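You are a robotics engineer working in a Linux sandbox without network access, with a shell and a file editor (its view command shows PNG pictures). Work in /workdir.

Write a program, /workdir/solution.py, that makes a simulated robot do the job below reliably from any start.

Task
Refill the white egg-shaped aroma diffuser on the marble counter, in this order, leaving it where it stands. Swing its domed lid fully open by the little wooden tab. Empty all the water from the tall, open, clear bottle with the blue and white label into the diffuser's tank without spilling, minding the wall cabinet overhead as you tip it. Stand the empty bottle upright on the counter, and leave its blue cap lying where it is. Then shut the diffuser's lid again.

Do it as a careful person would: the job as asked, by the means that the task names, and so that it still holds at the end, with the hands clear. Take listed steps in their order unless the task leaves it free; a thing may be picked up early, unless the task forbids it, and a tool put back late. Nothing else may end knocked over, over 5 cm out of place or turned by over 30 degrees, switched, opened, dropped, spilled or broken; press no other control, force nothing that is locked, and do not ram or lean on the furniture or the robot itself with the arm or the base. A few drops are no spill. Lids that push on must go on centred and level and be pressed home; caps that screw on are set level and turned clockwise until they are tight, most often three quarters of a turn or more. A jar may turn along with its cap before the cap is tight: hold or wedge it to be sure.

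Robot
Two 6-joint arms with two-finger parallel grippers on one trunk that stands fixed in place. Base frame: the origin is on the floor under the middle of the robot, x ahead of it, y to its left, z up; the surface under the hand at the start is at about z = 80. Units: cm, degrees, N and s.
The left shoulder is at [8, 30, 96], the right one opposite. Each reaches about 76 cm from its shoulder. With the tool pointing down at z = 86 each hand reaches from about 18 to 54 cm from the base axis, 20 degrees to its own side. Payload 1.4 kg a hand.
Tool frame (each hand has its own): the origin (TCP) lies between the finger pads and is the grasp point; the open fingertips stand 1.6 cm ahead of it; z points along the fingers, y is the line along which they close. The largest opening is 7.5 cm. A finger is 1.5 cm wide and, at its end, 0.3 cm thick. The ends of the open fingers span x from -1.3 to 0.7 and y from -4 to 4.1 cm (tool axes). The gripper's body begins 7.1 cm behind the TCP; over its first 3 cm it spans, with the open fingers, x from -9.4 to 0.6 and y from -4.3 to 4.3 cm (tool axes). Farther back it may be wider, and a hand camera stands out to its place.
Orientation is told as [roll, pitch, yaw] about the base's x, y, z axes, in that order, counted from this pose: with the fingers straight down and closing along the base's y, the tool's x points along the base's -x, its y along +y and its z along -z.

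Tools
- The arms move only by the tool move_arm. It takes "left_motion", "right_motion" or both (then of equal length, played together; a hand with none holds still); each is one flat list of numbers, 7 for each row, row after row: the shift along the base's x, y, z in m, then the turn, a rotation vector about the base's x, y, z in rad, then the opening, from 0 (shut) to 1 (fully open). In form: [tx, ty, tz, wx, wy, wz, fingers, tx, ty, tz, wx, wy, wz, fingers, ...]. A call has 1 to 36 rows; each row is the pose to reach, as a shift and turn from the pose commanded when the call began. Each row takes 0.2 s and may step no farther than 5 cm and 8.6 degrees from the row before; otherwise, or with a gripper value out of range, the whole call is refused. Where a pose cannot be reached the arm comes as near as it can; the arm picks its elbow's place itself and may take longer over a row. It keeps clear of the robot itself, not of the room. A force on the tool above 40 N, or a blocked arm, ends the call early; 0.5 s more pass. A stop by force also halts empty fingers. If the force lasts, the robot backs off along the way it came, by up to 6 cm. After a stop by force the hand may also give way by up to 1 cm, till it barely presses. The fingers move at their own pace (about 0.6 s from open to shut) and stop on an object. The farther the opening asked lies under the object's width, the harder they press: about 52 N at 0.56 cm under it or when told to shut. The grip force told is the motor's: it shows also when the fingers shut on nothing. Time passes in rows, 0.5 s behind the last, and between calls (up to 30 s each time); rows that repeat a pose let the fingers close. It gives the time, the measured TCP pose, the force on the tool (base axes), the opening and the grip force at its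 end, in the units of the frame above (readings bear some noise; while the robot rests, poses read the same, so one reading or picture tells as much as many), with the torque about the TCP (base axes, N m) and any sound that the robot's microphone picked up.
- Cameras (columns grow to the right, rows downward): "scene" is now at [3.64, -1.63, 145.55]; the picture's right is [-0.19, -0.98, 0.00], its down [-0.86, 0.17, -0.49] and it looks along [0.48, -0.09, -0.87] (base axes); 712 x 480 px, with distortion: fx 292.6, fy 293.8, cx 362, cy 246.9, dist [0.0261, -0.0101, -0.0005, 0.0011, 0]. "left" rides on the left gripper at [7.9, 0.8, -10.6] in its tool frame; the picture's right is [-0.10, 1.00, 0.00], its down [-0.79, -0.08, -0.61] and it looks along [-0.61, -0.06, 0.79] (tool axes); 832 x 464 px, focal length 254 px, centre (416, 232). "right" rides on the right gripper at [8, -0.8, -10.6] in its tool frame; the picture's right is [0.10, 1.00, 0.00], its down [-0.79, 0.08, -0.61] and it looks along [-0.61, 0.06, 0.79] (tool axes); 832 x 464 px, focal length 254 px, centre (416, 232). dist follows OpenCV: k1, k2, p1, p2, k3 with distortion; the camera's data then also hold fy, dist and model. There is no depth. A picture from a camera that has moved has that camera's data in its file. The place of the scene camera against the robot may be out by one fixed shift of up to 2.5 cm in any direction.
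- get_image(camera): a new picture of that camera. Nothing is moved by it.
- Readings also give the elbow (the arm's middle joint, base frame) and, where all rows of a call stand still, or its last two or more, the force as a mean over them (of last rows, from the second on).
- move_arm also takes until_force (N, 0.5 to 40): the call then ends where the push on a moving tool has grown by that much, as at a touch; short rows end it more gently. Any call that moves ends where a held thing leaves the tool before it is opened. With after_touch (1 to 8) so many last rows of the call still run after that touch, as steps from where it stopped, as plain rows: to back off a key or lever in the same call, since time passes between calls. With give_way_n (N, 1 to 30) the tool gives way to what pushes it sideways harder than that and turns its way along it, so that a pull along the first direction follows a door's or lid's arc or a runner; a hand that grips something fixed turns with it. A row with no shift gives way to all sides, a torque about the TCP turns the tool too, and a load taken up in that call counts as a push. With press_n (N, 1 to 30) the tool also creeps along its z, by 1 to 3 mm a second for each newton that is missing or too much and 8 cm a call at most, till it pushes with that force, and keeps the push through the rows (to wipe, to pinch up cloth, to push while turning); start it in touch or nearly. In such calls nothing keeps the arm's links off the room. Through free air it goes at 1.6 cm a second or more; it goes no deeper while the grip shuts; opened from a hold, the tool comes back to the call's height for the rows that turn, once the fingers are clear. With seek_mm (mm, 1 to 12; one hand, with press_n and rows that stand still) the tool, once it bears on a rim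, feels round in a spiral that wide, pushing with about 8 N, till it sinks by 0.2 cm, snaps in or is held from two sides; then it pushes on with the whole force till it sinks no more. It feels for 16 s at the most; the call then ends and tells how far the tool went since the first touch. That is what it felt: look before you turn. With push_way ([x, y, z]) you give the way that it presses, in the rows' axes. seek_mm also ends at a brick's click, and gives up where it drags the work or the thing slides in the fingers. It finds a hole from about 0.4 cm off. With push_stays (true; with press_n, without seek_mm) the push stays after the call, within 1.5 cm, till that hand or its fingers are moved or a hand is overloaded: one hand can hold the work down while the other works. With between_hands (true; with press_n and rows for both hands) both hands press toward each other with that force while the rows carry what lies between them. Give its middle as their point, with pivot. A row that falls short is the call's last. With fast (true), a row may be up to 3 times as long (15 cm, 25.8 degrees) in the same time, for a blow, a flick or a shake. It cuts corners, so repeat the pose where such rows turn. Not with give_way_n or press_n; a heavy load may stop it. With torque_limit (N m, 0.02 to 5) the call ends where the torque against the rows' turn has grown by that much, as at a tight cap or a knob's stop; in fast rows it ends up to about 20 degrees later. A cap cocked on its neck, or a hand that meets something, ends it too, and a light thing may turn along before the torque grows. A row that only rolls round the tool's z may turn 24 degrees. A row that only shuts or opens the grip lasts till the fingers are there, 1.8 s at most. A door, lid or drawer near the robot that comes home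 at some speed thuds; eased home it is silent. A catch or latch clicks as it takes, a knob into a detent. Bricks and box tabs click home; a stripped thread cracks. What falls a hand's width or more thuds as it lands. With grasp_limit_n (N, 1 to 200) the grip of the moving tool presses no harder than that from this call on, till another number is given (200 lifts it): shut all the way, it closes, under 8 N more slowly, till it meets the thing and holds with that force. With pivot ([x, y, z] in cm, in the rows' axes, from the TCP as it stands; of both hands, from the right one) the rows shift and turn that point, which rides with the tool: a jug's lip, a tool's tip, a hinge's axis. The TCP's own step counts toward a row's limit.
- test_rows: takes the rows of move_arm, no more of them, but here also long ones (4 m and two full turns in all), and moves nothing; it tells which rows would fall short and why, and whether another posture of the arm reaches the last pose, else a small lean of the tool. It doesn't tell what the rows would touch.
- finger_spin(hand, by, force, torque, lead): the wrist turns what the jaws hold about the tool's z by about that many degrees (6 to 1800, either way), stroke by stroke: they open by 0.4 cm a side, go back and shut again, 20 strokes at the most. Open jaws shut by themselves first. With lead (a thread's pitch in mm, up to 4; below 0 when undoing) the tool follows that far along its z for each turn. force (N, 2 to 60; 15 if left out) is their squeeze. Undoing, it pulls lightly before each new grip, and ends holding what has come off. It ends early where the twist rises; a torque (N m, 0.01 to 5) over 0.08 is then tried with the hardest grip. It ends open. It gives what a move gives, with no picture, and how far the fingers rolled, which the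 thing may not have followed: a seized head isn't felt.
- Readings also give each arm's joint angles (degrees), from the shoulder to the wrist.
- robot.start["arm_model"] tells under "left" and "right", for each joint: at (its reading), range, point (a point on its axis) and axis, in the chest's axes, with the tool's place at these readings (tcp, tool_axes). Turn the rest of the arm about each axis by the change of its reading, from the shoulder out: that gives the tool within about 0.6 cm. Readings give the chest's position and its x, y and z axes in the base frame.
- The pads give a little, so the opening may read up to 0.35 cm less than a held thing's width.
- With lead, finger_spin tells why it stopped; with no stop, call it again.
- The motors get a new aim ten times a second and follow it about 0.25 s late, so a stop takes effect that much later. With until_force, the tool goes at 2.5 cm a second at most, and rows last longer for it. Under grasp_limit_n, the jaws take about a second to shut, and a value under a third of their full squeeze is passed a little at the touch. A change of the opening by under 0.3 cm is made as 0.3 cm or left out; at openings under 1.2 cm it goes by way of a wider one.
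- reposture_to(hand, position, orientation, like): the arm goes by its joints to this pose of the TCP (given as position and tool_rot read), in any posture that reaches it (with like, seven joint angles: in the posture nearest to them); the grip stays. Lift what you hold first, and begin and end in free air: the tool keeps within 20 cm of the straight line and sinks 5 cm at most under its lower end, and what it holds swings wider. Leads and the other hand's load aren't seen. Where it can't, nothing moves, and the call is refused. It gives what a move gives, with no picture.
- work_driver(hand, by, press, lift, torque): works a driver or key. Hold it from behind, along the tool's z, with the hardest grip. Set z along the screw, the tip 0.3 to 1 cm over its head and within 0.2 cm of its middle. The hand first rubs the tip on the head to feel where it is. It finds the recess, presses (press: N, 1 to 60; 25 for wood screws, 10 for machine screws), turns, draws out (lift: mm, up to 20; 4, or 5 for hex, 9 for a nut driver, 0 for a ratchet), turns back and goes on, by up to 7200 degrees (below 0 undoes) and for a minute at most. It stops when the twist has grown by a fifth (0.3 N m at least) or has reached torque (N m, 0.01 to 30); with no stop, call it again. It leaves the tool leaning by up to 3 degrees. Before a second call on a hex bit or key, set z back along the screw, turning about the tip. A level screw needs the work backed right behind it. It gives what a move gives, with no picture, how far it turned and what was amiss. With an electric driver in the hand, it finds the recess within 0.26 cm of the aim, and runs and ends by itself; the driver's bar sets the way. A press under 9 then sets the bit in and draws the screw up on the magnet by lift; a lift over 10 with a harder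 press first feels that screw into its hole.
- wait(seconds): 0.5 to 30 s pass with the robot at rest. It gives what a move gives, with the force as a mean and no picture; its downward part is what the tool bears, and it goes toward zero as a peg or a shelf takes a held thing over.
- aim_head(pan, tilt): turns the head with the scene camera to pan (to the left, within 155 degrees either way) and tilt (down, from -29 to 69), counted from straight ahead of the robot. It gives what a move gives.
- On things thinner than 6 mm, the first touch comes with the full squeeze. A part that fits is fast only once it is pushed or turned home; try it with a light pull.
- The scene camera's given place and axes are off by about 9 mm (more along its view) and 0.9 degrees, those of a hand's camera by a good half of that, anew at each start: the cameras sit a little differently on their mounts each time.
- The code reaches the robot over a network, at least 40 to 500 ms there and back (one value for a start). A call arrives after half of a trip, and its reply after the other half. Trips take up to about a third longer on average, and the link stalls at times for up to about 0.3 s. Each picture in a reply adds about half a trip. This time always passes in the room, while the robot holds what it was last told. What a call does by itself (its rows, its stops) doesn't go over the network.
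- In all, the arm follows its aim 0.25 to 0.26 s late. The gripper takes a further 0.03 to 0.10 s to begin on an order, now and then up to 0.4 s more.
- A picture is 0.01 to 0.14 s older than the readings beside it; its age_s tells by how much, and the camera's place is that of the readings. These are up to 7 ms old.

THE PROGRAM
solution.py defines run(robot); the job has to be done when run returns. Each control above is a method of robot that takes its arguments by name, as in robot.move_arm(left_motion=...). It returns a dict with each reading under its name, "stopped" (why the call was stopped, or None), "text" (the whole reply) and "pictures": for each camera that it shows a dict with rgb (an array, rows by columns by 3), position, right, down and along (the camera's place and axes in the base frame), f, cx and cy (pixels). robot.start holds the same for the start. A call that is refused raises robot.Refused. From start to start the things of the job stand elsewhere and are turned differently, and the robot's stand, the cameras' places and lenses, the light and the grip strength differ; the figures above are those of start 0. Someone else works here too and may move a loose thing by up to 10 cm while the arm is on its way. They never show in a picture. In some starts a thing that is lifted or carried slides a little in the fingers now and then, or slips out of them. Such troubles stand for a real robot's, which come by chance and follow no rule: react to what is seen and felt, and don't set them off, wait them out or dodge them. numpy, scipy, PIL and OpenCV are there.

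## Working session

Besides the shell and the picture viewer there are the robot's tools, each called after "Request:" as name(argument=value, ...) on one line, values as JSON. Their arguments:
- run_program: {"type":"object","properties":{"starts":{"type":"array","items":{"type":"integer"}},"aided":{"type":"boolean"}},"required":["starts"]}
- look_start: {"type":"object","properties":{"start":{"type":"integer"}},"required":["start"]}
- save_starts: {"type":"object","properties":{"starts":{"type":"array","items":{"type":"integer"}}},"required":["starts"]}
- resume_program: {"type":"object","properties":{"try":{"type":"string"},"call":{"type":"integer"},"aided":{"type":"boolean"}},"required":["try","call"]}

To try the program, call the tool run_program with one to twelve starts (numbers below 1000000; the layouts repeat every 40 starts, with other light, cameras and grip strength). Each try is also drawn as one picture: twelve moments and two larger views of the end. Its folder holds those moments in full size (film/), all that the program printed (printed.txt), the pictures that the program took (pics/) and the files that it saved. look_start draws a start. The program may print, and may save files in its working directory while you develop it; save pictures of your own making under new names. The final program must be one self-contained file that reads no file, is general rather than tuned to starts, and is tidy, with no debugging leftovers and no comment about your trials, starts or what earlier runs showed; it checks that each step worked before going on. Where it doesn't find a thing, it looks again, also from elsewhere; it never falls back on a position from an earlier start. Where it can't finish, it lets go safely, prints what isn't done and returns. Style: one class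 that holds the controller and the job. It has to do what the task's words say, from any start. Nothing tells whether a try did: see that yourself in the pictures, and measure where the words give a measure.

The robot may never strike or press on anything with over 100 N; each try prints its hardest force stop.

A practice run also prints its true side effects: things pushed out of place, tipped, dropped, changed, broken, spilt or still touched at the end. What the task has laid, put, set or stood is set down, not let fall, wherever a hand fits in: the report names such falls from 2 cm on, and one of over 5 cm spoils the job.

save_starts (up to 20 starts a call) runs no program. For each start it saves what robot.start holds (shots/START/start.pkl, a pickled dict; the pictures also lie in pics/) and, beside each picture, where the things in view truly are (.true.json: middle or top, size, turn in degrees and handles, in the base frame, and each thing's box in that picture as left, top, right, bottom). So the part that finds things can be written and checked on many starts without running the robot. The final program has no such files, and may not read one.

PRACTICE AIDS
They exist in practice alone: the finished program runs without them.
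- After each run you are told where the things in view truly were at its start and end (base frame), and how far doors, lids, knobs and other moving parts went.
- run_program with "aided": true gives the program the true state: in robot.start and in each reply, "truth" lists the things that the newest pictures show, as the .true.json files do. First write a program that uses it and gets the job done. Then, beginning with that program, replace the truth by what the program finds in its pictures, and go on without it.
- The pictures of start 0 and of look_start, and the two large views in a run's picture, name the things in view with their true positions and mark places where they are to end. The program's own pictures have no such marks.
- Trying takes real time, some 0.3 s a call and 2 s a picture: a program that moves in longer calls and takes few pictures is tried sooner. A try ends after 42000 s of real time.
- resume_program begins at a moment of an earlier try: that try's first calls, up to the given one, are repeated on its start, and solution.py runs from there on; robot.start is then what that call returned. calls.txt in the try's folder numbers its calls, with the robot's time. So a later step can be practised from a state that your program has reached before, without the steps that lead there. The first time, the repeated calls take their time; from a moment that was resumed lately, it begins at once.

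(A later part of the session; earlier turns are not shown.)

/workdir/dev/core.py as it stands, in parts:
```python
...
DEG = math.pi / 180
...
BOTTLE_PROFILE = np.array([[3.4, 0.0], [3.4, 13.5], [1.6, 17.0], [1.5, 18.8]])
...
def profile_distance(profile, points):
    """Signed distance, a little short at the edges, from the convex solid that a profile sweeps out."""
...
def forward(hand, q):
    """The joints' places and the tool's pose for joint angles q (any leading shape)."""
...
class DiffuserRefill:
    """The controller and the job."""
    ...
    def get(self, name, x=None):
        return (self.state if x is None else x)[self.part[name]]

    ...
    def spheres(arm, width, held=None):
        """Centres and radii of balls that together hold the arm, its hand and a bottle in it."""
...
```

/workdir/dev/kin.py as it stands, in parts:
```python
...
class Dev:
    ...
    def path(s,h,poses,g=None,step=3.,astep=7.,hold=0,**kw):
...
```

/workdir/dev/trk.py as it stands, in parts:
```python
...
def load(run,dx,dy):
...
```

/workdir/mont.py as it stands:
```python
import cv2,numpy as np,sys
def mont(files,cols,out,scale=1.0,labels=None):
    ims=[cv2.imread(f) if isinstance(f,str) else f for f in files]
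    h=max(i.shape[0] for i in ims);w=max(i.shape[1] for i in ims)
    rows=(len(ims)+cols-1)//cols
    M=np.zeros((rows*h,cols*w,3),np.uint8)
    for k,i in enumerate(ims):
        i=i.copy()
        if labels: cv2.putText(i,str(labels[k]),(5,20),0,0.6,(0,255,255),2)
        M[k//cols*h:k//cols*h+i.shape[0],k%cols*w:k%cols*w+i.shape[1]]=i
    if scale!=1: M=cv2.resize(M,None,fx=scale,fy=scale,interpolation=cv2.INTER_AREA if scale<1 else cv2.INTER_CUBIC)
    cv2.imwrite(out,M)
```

View /workdir/runs/028_start45/film.png

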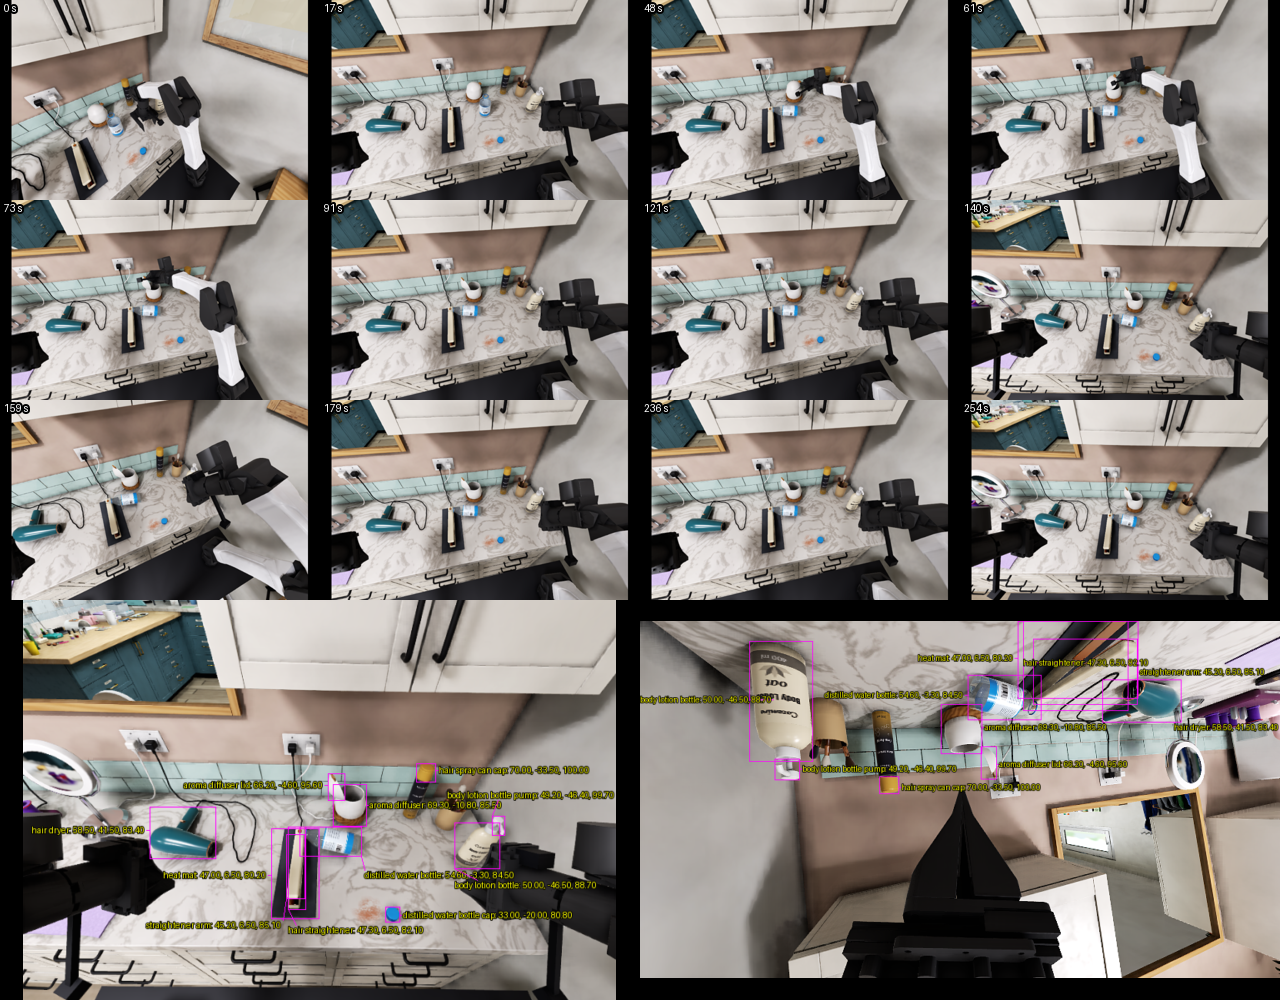

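```bash
cd /workdir; cat dev/off.py; cat > dev/q1.py <<'E'
import pickle,sys
sys.path.insert(0,'dev')
from core import *
np.set_printoptions(precision=1,suppress=True,linewidth=170)
L=pickle.load(open('runs/028_start45/log.pkl','rb'))
for i in range(12,25):
    n,k,r=L[i]
    T={t['name']:t for t in r.get('truth',[])}
    b=T.get('distilled water bottle')
    s=''
    if 'right_position' in r:
        q=np.radians(np.delete(r['right_joint angles'],2)); a=forward('right',q)
        c,rad=DiffuserRefill.spheres(a,0)
        d=profile_distance(BOTTLE_PROFILE,c-[52.8,-15.2,80])-rad
        s=(r['clock'],q/DEG,a.tcp,r['right_contact_force'],d.min().round(1),d.argmin(),c[d.argmin()],a.knuckle,a.wrist)
    print(i,n,s,b and (b['centre'],b.get('tilt')), r['text'][:80] if n!='get_image' else '')
E
python3 dev/q1.py
```

```text
import sys,pickle,json,time; sys.path.insert(0,'/workdir/dev'); sys.path.insert(0,'/workdir')
from core import *
from mont import mont
DiffuserRefill.note=lambda *a:None
np.set_printoptions(precision=2,suppress=True,linewidth=170)
def truth(s):
    T={}
    for c in ['scene','left','right']:
        for t in json.load(open(f'/workdir/shots/{s}/pics/000_{c}.true.json'))['things']: T.setdefault(t['name'],t)
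    return T
def job(s):
    st=pickle.load(open(f'/workdir/shots/{s}/start.pkl','rb')); return DiffuserRefill(SimpleNamespace(start=st)),st
def overlay(j,v,r,sc=1):
    im=cv2.resize(np.ascontiguousarray(v.picture['rgb'][...,::-1]),None,fx=sc,fy=sc,interpolation=cv2.INTER_CUBIC)
    for u,g in zip(j.drawn(v,r.model,r.state),r.good): cv2.circle(im,tuple(((u+.5)*sc-.5).round().astype(int).tolist()),1,(0,255,0) if g else (0,0,255),-1)
    return im
def wrap(a): return (a+180)%360-180
def ideal(s):
    "a job whose state is the truth, with the clutter from the truth"
    from scipy.ndimage import distance_transform_edt as edt
    j,st=job(s); T=truth(s); D=T['aroma diffuser']; B=T['distilled water bottle']
    m=np.array(T['distilled water bottle cap']['centre'][:2])-[33,-20]
    j.reset('diffuser',[*D['centre'][:2],0,0,0,(D['yaw']-90)*DEG],[1]*6); j.reset('bottle',[*B['centre'][:2],0,0,0],[1]*5); j.reset('wall',80+m[0],[1]); j.side_wall=-54+m[1]
    P=grid(*[np.arange(n) for n in MAP_SIZE])+MAP_CORNER-[m[0],m[1],80]; occ=np.zeros(MAP_SIZE,bool)
    for x,y,r,h in ((50,-46.5,3.6,21.5),(70,-33.5,2.8,22.5),(66,-45.5,4.6,17),(33,-20,2,2),(58.5,41.5,11,10)): occ|=(np.hypot(P[...,0]-x,P[...,1]-y)<=r)&(P[...,2]<=h)
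    occ|=(np.abs(P[...,0]-47)<=15)&(np.abs(P[...,1]-6.5)<=6)&(P[...,2]<=1); occ|=(np.abs(P[...,0]-47)<=14)&(np.abs(P[...,1]-6.5)<=2.5)&(P[...,2]<=8)
    occ|=box_distance([80,6.5,22],PLUGS_HALF,P)<0
    j.clutter=np.minimum(edt(~occ)-0.4,j.from_cords(np.array([80+m[0],6.5+m[1],102]),P+[m[0],m[1],80]))
    for h in HANDS: j.joints[h]=REST.copy()
    return j,T
12 get_image  ([52.8, -15.2, 89.4], 0) 
13 move_arm (31.1, array([-5.3, 36.1, 87. ,  1.3, 78.5, 68.9]), array([ 65.7, -28.2,  94.8]), [-3.0, -0.9, 1.0], np.float64(2.9), np.int64(34), array([ 54.1, -21.5,  99.4]), array([ 53.3, -34.4, 104.8]), array([ 47.2, -33.8, 109. ])) ([52.8, -15.2, 89.4], 0) clock: 31.1
left_position: [26.29, 31.36, 104.07]
left_tool_rot: [-0.3, -35.1, 4
14 get_image  ([52.8, -15.2, 89.4], 0) 
15 get_image  ([52.8, -15.2, 89.4], 0) 
16 move_arm (34.4, array([  1.6,  47.9,  89.7, -20.3,  77.8,  76.7]), array([ 68. , -20.6,  88.3]), [-1.6, 0.2, 2.8], np.float64(-1.5), np.int64(34), array([ 55.6, -15.1,  92.4]), array([ 55.1, -28.6,  96.3]), array([ 48.5, -28.8,  99.7])) ([53.4, -11.9, 89.7], 20) clock: 34.4
left_position: [26.29, 31.35, 104.07]
left_tool_rot: [-0.3, -35.1, 4
17 get_image  ([53.4, -11.9, 89.7], 20) 
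18 move_arm (37.5, array([  4.6,  48.8,  86.4, -18.8,  80.6,  77.9]), array([ 68.9, -18. ,  89.1]), [-10.4, -1.2, 2.9], np.float64(0.3), np.int64(34), array([ 56.4, -12.5,  93.1]), array([ 55.8, -26. ,  96.9]), array([ 49.2, -26.5, 100.2])) ([53.4, -10.1, 89.4], 30) clock: 37.5
left_position: [26.29, 31.35, 104.07]
left_tool_rot: [-0.3, -35.1, 4
19 move_arm (39.0, array([  4.6,  48.7,  86.7, -19.5,  80.7,  78.6]), array([ 68.9, -18. ,  89.3]), [2.2, -0.2, -1.3], np.float64(0.4), np.int64(34), array([ 56.5, -12.5,  93.3]), array([ 55.8, -26. ,  97. ]), array([ 49.2, -26.5, 100.2])) ([53.4, -10.1, 89.4], 30) clock: 39.0
left_position: [26.29, 31.35, 104.07]
left_tool_rot: [-0.3, -35.1, 4
20 get_image  ([53.4, -10.1, 89.4], 30) 
21 move_arm (41.9, array([  6.8,  50.3,  82.7, -17.3,  82.9,  79.8]), array([ 69.8, -16. ,  89.7]), [-7.0, -2.2, 1.0], np.float64(2.4), np.int64(34), array([ 57.4, -10.4,  93.7]), array([ 56.6, -24. ,  97.3]), array([ 50. , -24.8, 100.5])) ([54.4, -3.3, 84.8], 81) clock: 41.9
left_position: [26.29, 31.35, 104.07]
left_tool_rot: [-0.3, -35.1, 4
22 move_arm (43.3, array([  6.9,  50.2,  82. , -16. ,  83.1,  79.6]), array([ 69.9, -15.9,  89.9]), [-2.6, -1.2, -0.3], np.float64(2.5), np.int64(34), array([ 57.4, -10.3,  93.9]), array([ 56.7, -23.9,  97.6]), array([ 50.1, -24.7, 100.9])) ([54.6, -3.3, 84.5], 83) clock: 43.3
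left_position: [26.29, 31.35, 104.07]
left_tool_rot: [-0.3, -35.1, 4
23 get_image  ([54.6, -3.3, 84.5], 83) 
24 move_arm (45.9, array([ 6.4, 49. , 77. , -5.7, 81.3, 78.3]), array([ 69.7, -16. ,  91.3]), [-7.4, -0.6, -2.4], np.float64(2.3), np.int64(34), array([ 57.4, -10.8,  96.1]), array([ 57.3, -24.2, 100. ]), array([ 51. , -25. , 103.8])) ([54.6, -3.3, 84.5], 83) clock: 45.9
left_position: [26.29, 31.35, 104.07]
left_tool_rot: [-0.3, -35.1, 4
```

```bash
cd /workdir; for s in 51 41 68 73 52 53 58 67 59 54 72; do echo "== $s"; grep -E "pour |plan .* \[\[.*\], \[.*\], \[.*\], \[|lifted" runs/028_start$s/notes.txt | cut -c1-260; done; cat runs/028_start51/printed.txt; ls runs/028_start51
```

```text
== 51
[146] lifted r 0 lid 105.0 /102 D [66.3, -14.8, 85.5] 0 / [ 66.9 -14.8] B [36.3, -0.4, 93.1] 1 / [36.7 -1.1 93.2] 1 w 6.34  sag0.6 
[147] plan  11.3 [[-10.0, -30.0, 2.2, -0.8], [-35.3, -46.2, 4.3, 0.3], [-36.7, -43.7, 4.2, 0.4], [-35.7, -41.6, 4.4, 0.5], [-30.0, -40.0, 6.0, 0.8]]
[155] pour r 44 lid 105.0 /104 D [66.3, -14.8, 85.5] 0 / [ 66.9 -14.9] B [62.0, -4.8, 96.2] 44 / [62.1 -4.7 96.6] 44 w 6.34 miss [-0.1 -0.2 -0.3] sag0.6 
[159] pour r 68 lid 105.0 /104 D [66.3, -14.8, 85.5] 0 / [ 66.9 -14.9] B [64.5, -4.5, 97.1] 68 / [64.6 -4.4 97.7] 68 w 6.34 miss [-0.1  0.1 -0.4] sag1.0 
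[161] pour r 127 lid 105.0 /104 D [66.3, -14.8, 85.5] 0 / [ 66.9 -14.9] B [65.2, -7.4, 105.4] 129 / [ 65.3  -8.2 106.1] 129 w 6.32 miss [ 0.2 -0.2  0.6] sag1.1 
== 41
[93] lifted r 0 lid 100.3 /100 D [68.4, -16.5, 85.5] 0 / [ 68.6 -16.3] B [47.9, -13.8, 93.1] 1 / [ 47.6 -13.6  93.2] 1 w 6.35  sag0.7 
[94] plan  5.4 [[10.0, -50.0, 1.0, 0.0], [0.0, -60.0, 2.2, 0.0], [0.0, -60.0, 2.2, 0.0], [-10.0, -60.0, 4.0, 0.0], [-10.0, -50.0, 6.0, -0.8]]
[101] pour r 44 lid 100.3 /100 D [68.4, -16.5, 85.5] 0 / [ 68.6 -16.3] B [60.7, -8.7, 95.1] 43 / [60.3 -8.6 95.4] 43 w 6.35 miss [ 0.1 -0.3 -0.1] sag0.7 
[106] pour r 68 lid 100.3 /101 D [68.4, -16.5, 85.5] 0 / [ 68.6 -16.3] B [61.8, -8.2, 96.5] 68 / [61.5 -7.9 96.8] 68 w 6.35 miss [-0.1  0.1 -0. ] sag0.8 
[108] pour r 127 lid 100.4 /101 D [68.4, -16.5, 85.5] 0 / [ 68.6 -16.3] B [64.3, -10.2, 105.5] 129 / [ 64.2 -10.6 105.7] 129 w 6.33 miss [-0.1 -0.1  0.1] sag0.8 
== 68
[93] lifted r 0 lid 105.0 /104 D [66.8, -7.7, 85.5] 0 / [67.2 -7.4] B [35.6, -15.1, 93.2] 1 / [ 35.7 -15.2  93.2] 1 w 6.46  sag1.0 
[94] plan  6.5 [[0.0, -40.0, 0.0, 0.0], [-18.3, -50.0, 2.5, 0.0], [-18.3, -50.0, 2.5, 0.0], [-11.7, -50.0, 4.0, 0.0], [0.0, -50.0, 6.0, -0.8]]
[103] pour r 44 lid 105.0 /104 D [66.8, -7.7, 85.5] 0 / [67.2 -7.4] B [59.0, -0.3, 93.5] 45 / [58.7  0.1 93.8] 44 w 6.46 miss [ 0. -0.  0.] sag1.1 
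[106] pour r 68 lid 105.0 /104 D [66.8, -7.7, 85.5] 0 / [67.2 -7.4] B [61.6, 1.3, 96.1] 68 / [61.5  1.6 96.6] 68 w 6.46 miss [-0.1 -0.2 -0.2] sag1.1 
[108] pour r 127 lid 105.0 /104 D [66.8, -7.7, 85.5] 0 / [67.2 -7.4] B [62.1, -2.3, 104.1] 130 / [ 62.   -2.7 104.6] 130 w 6.43 miss [-0.  -0.1 -1. ] sag1.1 
== 73
[89] lifted r 0 lid 105.0 /102 D [63.4, -10.2, 85.5] 0 / [ 63.3 -10.3] B [39.5, -13.6, 93.3] 0 / [ 39.4 -14.3  93.3] 0 w 6.38  sag0.8 
[90] plan  12.0 [[-10.0, -50.0, 2.2, -1.6], [-40.0, -50.0, 4.0, 0.8], [-30.0, -50.0, 4.0, 1.6], [-20.0, -50.0, 6.0, 1.6], [0.0, -50.0, 6.0, 1.6]]
[98] pour r 44 lid 105.0 /103 D [63.4, -10.2, 85.5] 0 / [ 63.3 -10.3] B [61.8, 1.1, 97.3] 44 / [61.2  0.9 97.3] 44 w 6.38 miss [-0.1 -0.  -0.3] sag1.3 
[102] pour r 68 lid 105.0 /103 D [63.4, -10.2, 85.5] 0 / [ 63.3 -10.3] B [63.0, 0.6, 98.5] 68 / [62.2  0.7 98.6] 68 w 6.38 miss [ 0.1  0.2 -0.3] sag1.3 
[104] pour r 127 lid 105.0 /103 D [63.4, -10.2, 85.5] 0 / [ 63.3 -10.3] B [61.1, -3.5, 106.2] 128 / [ 60.   -3.8 106.7] 128 w 6.35 miss [0.1 0.1 1. ] sag1.3 
== 52
[124] lifted r 0 lid 105.0 /102 D [57.9, -23.7, 85.5] 0 / [ 57.8 -23.7] B [43.5, -18.3, 93.4] 0 / [ 43.4 -19.   93.3] 1 w 6.35  sag0.6 
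[125] plan  4.5 [[10.0, 80.0, 1.0, -0.8], [60.0, 30.0, 1.0, -0.8], [70.0, 20.0, 0.0, -0.8], [70.0, 20.0, 1.0, -0.8], [80.0, 20.0, 4.0, 0.0]]
[132] pour r 44 lid 105.0 /104 D [57.9, -23.7, 85.5] 0 / [ 57.9 -23.7] B [56.9, -34.6, 97.3] 43 / [ 56.5 -35.   97.6] 44 w 6.35 miss [-0.1  0.1  0. ] sag0.7 
[135] pour r 68 lid 105.0 /104 D [57.9, -23.7, 85.5] 0 / [ 57.9 -23.7] B [57.0, -34.2, 96.8] 67 / [ 56.7 -34.4  97.2] 67 w 6.35 miss [0.  0.1 0.3] sag0.7 
[137] pour r 127 lid 105.0 /104 D [57.9, -23.7, 85.5] 0 / [ 57.9 -23.7] B [59.4, -30.8, 103.7] 129 / [ 59.1 -30.5 104.3] 129 w 6.31 miss [0.  0.1 0.7] sag0.7 
== 53
[87] lifted r 0 lid 105.0 /105 D [71.6, -20.6, 85.5] 0 / [ 71.9 -20.8] B [44.2, -17.0, 93.2] 3 / [ 44.6 -17.   93.1] 2 w 6.33  sag0.7 
[88] plan  0.7 [[-20.0, -50.0, 0.0, 0.0], [-20.0, -50.0, 0.2, 0.0], [-20.0, -50.0, 0.4, 0.0], [-20.0, -50.0, 0.6, 0.0], [-20.0, -50.0, 1.0, 0.0]]
[96] pour r 44 lid 105.0 /104 D [71.6, -20.6, 85.5] 0 / [ 71.9 -20.7] B [67.3, -9.9, 91.7] 42 / [ 67.8 -10.1  91.5] 44 w 6.33 miss [-0.1 -0.1 -0.1] sag0.7 
[100] pour r 68 lid 105.0 /104 D [71.6, -20.6, 85.5] 0 / [ 71.9 -20.7] B [67.7, -10.6, 92.9] 66 / [ 68.  -10.6  92.8] 68 w 6.33 miss [-0.1 -0.1 -0.2] sag0.7 
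[102] pour r 127 lid 105.0 /104 D [71.6, -20.6, 85.5] 0 / [ 71.9 -20.7] B [69.5, -14.6, 101.1] 127 / [ 69.7 -14.6 101.2] 129 w 6.3 miss [ 0.2 -0.1  0.5] sag0.7 
== 58
[90] lifted r 0 lid 105.0 /103 D [71.9, -6.0, 85.5] 0 / [71.8 -6.2] B [36.0, -10.8, 93.2] 2 / [ 36.2 -10.7  93.1] 2 w 6.48  sag0.5 
[91] plan  1.9 [[20.0, 60.0, 0.0, 0.8], [26.4, 60.0, 0.4, 0.5], [28.6, 60.0, 0.3, 0.8], [29.6, 60.0, 0.6, 1.1], [30.0, 60.0, 2.2, 1.6]]
[98] pour r 44 lid 105.0 /103 D [71.9, -6.0, 85.5] 0 / [71.8 -6.1] B [69.9, -17.1, 91.5] 43 / [ 69.9 -17.4  91.3] 44 w 6.47 miss [ 0.  -0.1 -0.3] sag0.8 
[101] pour r 68 lid 105.0 /103 D [71.9, -6.0, 85.5] 0 / [71.8 -6.1] B [70.2, -16.4, 93.1] 66 / [ 70.1 -16.5  92.9] 68 w 6.47 miss [-0.1  0.1 -0.4] sag0.8 
[103] pour r 127 lid 105.0 /103 D [71.9, -6.0, 85.5] 0 / [71.8 -6.1] B [70.5, -12.6, 102.1] 127 / [ 70.4 -12.8 102.2] 129 w 6.44 miss [ 0.1 -0.1  0.5] sag0.9 
== 67
[152] lifted r 0 lid 105.0 /103 D [59.3, -18.6, 85.8] 3 / [ 58.6 -19. ] B [29.7, -10.1, 93.4] 3 / [ 29.5 -10.   93.4] 1 w 6.53  sag0.7 
[153] plan  8.1 [[-30.0, -30.0, 2.2, 0.0], [-70.0, -30.0, 2.3, 1.6], [-76.7, -21.7, 1.4, 1.6], [-71.7, -20.0, 2.0, 1.6], [-70.0, -20.0, 4.0, 1.6]]
[180] lifted r 0 lid 105.0 /103 D [59.3, -18.6, 85.8] 3 / [ 59.2 -18.4] B [29.7, -10.5, 93.4] 1 / [ 30.1 -10.2  93.4] 0 w 6.37  sag0.3 
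[181] plan  5.9 [[-30.0, -30.0, 2.2, 0.0], [-69.4, -30.0, 1.1, 1.2], [-74.7, -22.8, 0.3, 1.2], [-72.2, -20.3, 0.3, 1.4], [-70.0, -20.0, 2.2, 1.6]]
[190] pour r 44 lid 105.0 /104 D [59.3, -18.6, 85.8] 3 / [ 59.2 -18.4] B [60.7, -7.2, 98.0] 43 / [60.5 -6.9 98.1] 44 w 6.3 miss [0.1 0.1 0.4] sag1.2 
[193] pour r 68 lid 105.0 /104 D [59.3, -18.6, 85.8] 3 / [ 59.2 -18.4] B [61.8, -8.1, 97.2] 67 / [61.6 -7.8 97.4] 68 w 6.3 miss [ 0.  -0.1  0.2] sag1.2 
[195] pour r 127 lid 105.0 /104 D [59.3, -18.6, 85.7] 3 / [ 59.2 -18.4] B [61.8, -11.9, 102.5] 128 / [ 61.5 -11.8 103. ] 129 w 6.28 miss [ 0.2 -0.1  0.9] sag1.2 
== 59
[88] lifted r 0 lid 105.0 /102 D [55.6, -7.3, 85.5] 0 / [56.1 -7.3] B [40.7, -7.9, 93.3] 0 / [41.1 -8.7 93.1] 1 w 6.33  sag1.6 
[89] plan  4.0 [[60.0, 70.0, 2.2, -0.8], [96.4, 27.7, 0.8, -0.5], [99.4, 23.0, 0.7, -0.8], [100.0, 20.6, 1.2, -1.3], [100.0, 20.0, 4.0, -1.6]]
[95] pour r 44 lid 105.0 /103 D [55.6, -7.3, 85.5] 0 / [56.1 -7.3] B [62.2, -16.2, 93.5] 44 / [ 62.7 -16.6  93.7] 45 w 6.33 miss [-0.   0.  -0.1] sag1.6 
[98] pour r 68 lid 105.0 /103 D [55.6, -7.3, 85.5] 0 / [56.1 -7.3] B [62.0, -15.7, 94.3] 66 / [ 62.4 -16.   94.9] 67 w 6.33 miss [0.1 0.1 0.1] sag1.6 
[100] pour r 127 lid 105.0 /103 D [55.6, -7.3, 85.5] 0 / [56.1 -7.3] B [61.0, -12.2, 103.3] 128 / [ 61.2 -12.2 104. ] 129 w 6.3 miss [0.3 0.3 0.4] sag1.3 
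== 54
[89] lifted r 0 lid 105.0 /104 D [57.2, -14.9, 85.5] 0 / [ 57.4 -14.7] B [32.6, -4.9, 93.5] 2 / [33.  -4.8 93.4] 1 w 6.49  sag0.5 
[90] plan  0.3 [[-30.0, -40.0, 0.0, 0.0], [-30.0, -40.0, 0.1, 0.0], [-30.0, -40.0, 0.1, 0.0], [-30.0, -40.0, 0.3, 0.0], [-30.0, -40.0, 1.0, 0.0]]
[99] pour r 44 lid 105.0 /104 D [57.2, -14.9, 85.5] 0 / [ 57.4 -14.6] B [53.7, -4.0, 91.5] 43 / [53.4 -3.9 91.5] 44 w 6.49 miss [-0.  0. -0.] sag0.5 
[103] pour r 68 lid 105.0 /104 D [57.2, -14.9, 85.5] 0 / [ 57.4 -14.6] B [53.9, -4.8, 92.6] 67 / [53.7 -4.5 92.6] 68 w 6.49 miss [-0.  -0.  -0.3] sag0.5 
[105] pour r 127 lid 105.0 /104 D [57.2, -14.9, 85.5] 0 / [ 57.4 -14.6] B [55.4, -8.4, 100.7] 128 / [ 55.1  -8.4 100.9] 128 w 6.46 miss [-0.  -0.   0.3] sag0.9 
== 72
[85] lifted l 0 lid 105.0 /104 D [59.7, -15.4, 85.5] 0 / [ 59.8 -15.5] B [33.9, -7.7, 93.2] 3 / [34.1 -7.9 93.1] 1 w 6.48  sag1.5 
[86] plan  1.4 [[-30.0, 50.0, 0.0, 0.0], [-30.0, 56.0, 0.0, 0.7], [-30.0, 57.8, 0.0, 0.9], [-30.0, 59.0, 0.0, 1.1], [-30.0, 60.0, 0.0, 1.6]]
[93] pour l 44 lid 105.0 /104 D [59.7, -15.4, 85.5] 0 / [ 59.8 -15.4] B [48.8, -19.2, 91.6] 42 / [ 49.  -19.4  91.5] 44 w 6.48 miss [-0.  -0.1 -0. ] sag1.1 
[96] pour l 68 lid 105.0 /104 D [59.7, -15.4, 85.5] 0 / [ 59.8 -15.4] B [49.7, -19.1, 92.9] 66 / [ 49.7 -19.3  92.8] 68 w 6.48 miss [ 0.  -0.1 -0. ] sag1.1 
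[98] pour l 127 lid 105.0 /104 D [59.7, -15.4, 85.5] 0 / [ 59.8 -15.4] B [53.3, -17.2, 99.6] 128 / [ 53.4 -17.3  99.7] 129 w 6.44 miss [0.1 0.1 0.1] sag1.1 
Setback: the fingertips came off the lid.
The diffuser is refilled and shut, and the bottle stands on the counter.
calls.txt
film.png
log.pkl
notes.txt
printed.txt
solution.py
```

```bash
cd /workdir; cat > dev/q2.py <<'E'
import cv2,numpy as np,sys
ims=[]
for s in sys.argv[1:]:
    im=cv2.imread(f'runs/028_start{s}/film.png')
    ims.append(cv2.resize(im[720:940,220:500],None,fx=2.6,fy=2.6,interpolation=cv2.INTER_CUBIC))
cv2.imwrite('v/a.png',np.vstack([np.hstack(ims[:2]),np.hstack(ims[2:])]))
E
python3 dev/q2.py 68 41 51 73; ls keep; ls runs | tr '\n' ' '; cat dev/g3.py dev/g4.py
```

```text
021_start22
021_start26
021_start33
021_start9
023_start1
023_start11
023_start12
023_start13
023_start15
023_start18
023_start19
023_start24
023_start25
023_start27
023_start33
023_start38
003_start0 004_start2 004_start26 004_start30 005_start22 006_start30 007_start30 008_start110 008_start30 008_start70 009_start47 009_start7 010_start30 011_start22 011_start30 012_start22 012_start30 012_start33 013_start26 014_start9 015_start8 016_start8 017_start8 018_start8 019_start8 020_start20 021_start22 021_start26 021_start33 021_start9 022_start33 023_start1 023_start11 023_start12 023_start13 023_start15 023_start18 023_start19 023_start24 023_start25 023_start27 023_start33 023_start38 024_start15 025_start15 026_start15 027_start15 028_start41 028_start45 028_start51 028_start52 028_start53 028_start54 028_start58 028_start59 028_start67 028_start68 028_start72 028_start73 from off import *
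for s in map(int,sys.argv[1:]):
    t=time.time(); j,T=ideal(s); out='%2d tab %4d'%(s,wrap(j.get('diffuser')[5]/DEG))
    p=j.plan_swing(0,min(j.fully_open()+3*DEG,LID_OPEN)); out+=' open %s%+d %4.1f %-15s'%(p.hand[0],p.finger,p.cost,(p.turns[0]/DEG).round().astype(int))
    j.state[j.part['lid']]=j.fully_open()
    p=j.plan_swing(j.fully_open(),0,False); out+=' shut %s %4.1f %-4s'%(p.hand[0],p.cost,p.spot[1] if p.spot else 'f%d'%p.finger)
    R=[]
    for h in HANDS:
      for g in GRIPS:
        held=j.held_by(g); (c,),(hd,)=j.standing_costs(h,held,j.bottle()[0][None,:2])
        if c<50: p=j.plan_pour(h,held); R.append((p.cost+c,c,p,g,h))
    if R:
      _,c,p,g,h=min(R,key=lambda r:r[0])
      out+=' |%s g%d %.0f+%s'%(h[0],round(g[0]/DEG),c,'X' if p.cost>50 else '%.1f h%d..%d s%d..%d e%s a%.1f'%(p.cost,*(p.choices[[7,10],0]/DEG).round(),*(p.choices[[7,10],1]/DEG).round(),p.choices[7:,2].round(1),np.abs(p.choices[7:9,3]).max()))
    print(out,'%.0fs'%(time.time()-t),flush=True)
from why import *
for s in map(int,sys.argv[1:]):
    j,T=ideal(s); print('==',s,'D',j.get('diffuser')[:2],'wall',j.get('wall'),'tab %d'%wrap(j.get('diffuser')[5]/DEG))
    ch=np.radians(grid(np.arange(-120,121,6),np.arange(-18,70,6),np.arange(-180,180,10))).reshape(-1,3); axes=tool_axes(*ch.T)
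    for h in HANDS:
        plan=SimpleNamespace(hand=h,spot=None,way=1,angles=[1],bottle=True); c=j.swing_costs(plan,axes,0.); 
        for _ in range(2):
            k=c.argmin(); tcp,d=j.on_tab(axes[k:k+1],0,1); print('  ',h,(ch[k]/DEG).round(),'%.1f doubt %.1f'%(c[k],d[0]),why(j,h,j.solve(h,tcp,axes[k:k+1])[0],width=0,swinging=0.)); c[np.abs(ch[:,0]-ch[k,0])<30*DEG]=9e9
    j.state[j.part['lid']]=LID_OPEN
    ch=grid(np.radians(np.arange(-100,101,5)),np.radians(np.arange(-140,141,5)),[0],[-.8,0,.8]).reshape(-1,4)
    for h in HANDS:
      for g in GRIPS[:2]:
        held=j.held_by(g); case=dict(width=6.8,held=held,pouring=True)
        c=sum(j.strain(h,j.pour_postures(h,held,POUR[i],ch),**case) for i in (7,8)); o=''
        for _ in range(2):
            k=c.argmin(); o+=' | %s %.0f %s'%((ch[k,:2]/DEG).round(),c[k],[why(j,h,j.pour_postures(h,held,POUR[i],ch[k]),**case) for i in (7,8)]) if c[k]<300 else ''; c[np.abs(ch[:,0]+ch[:,1]-ch[k,0]-ch[k,1])<60*DEG]=9e9
        print('   pour',h[0],round(g[0]/DEG),o)
```

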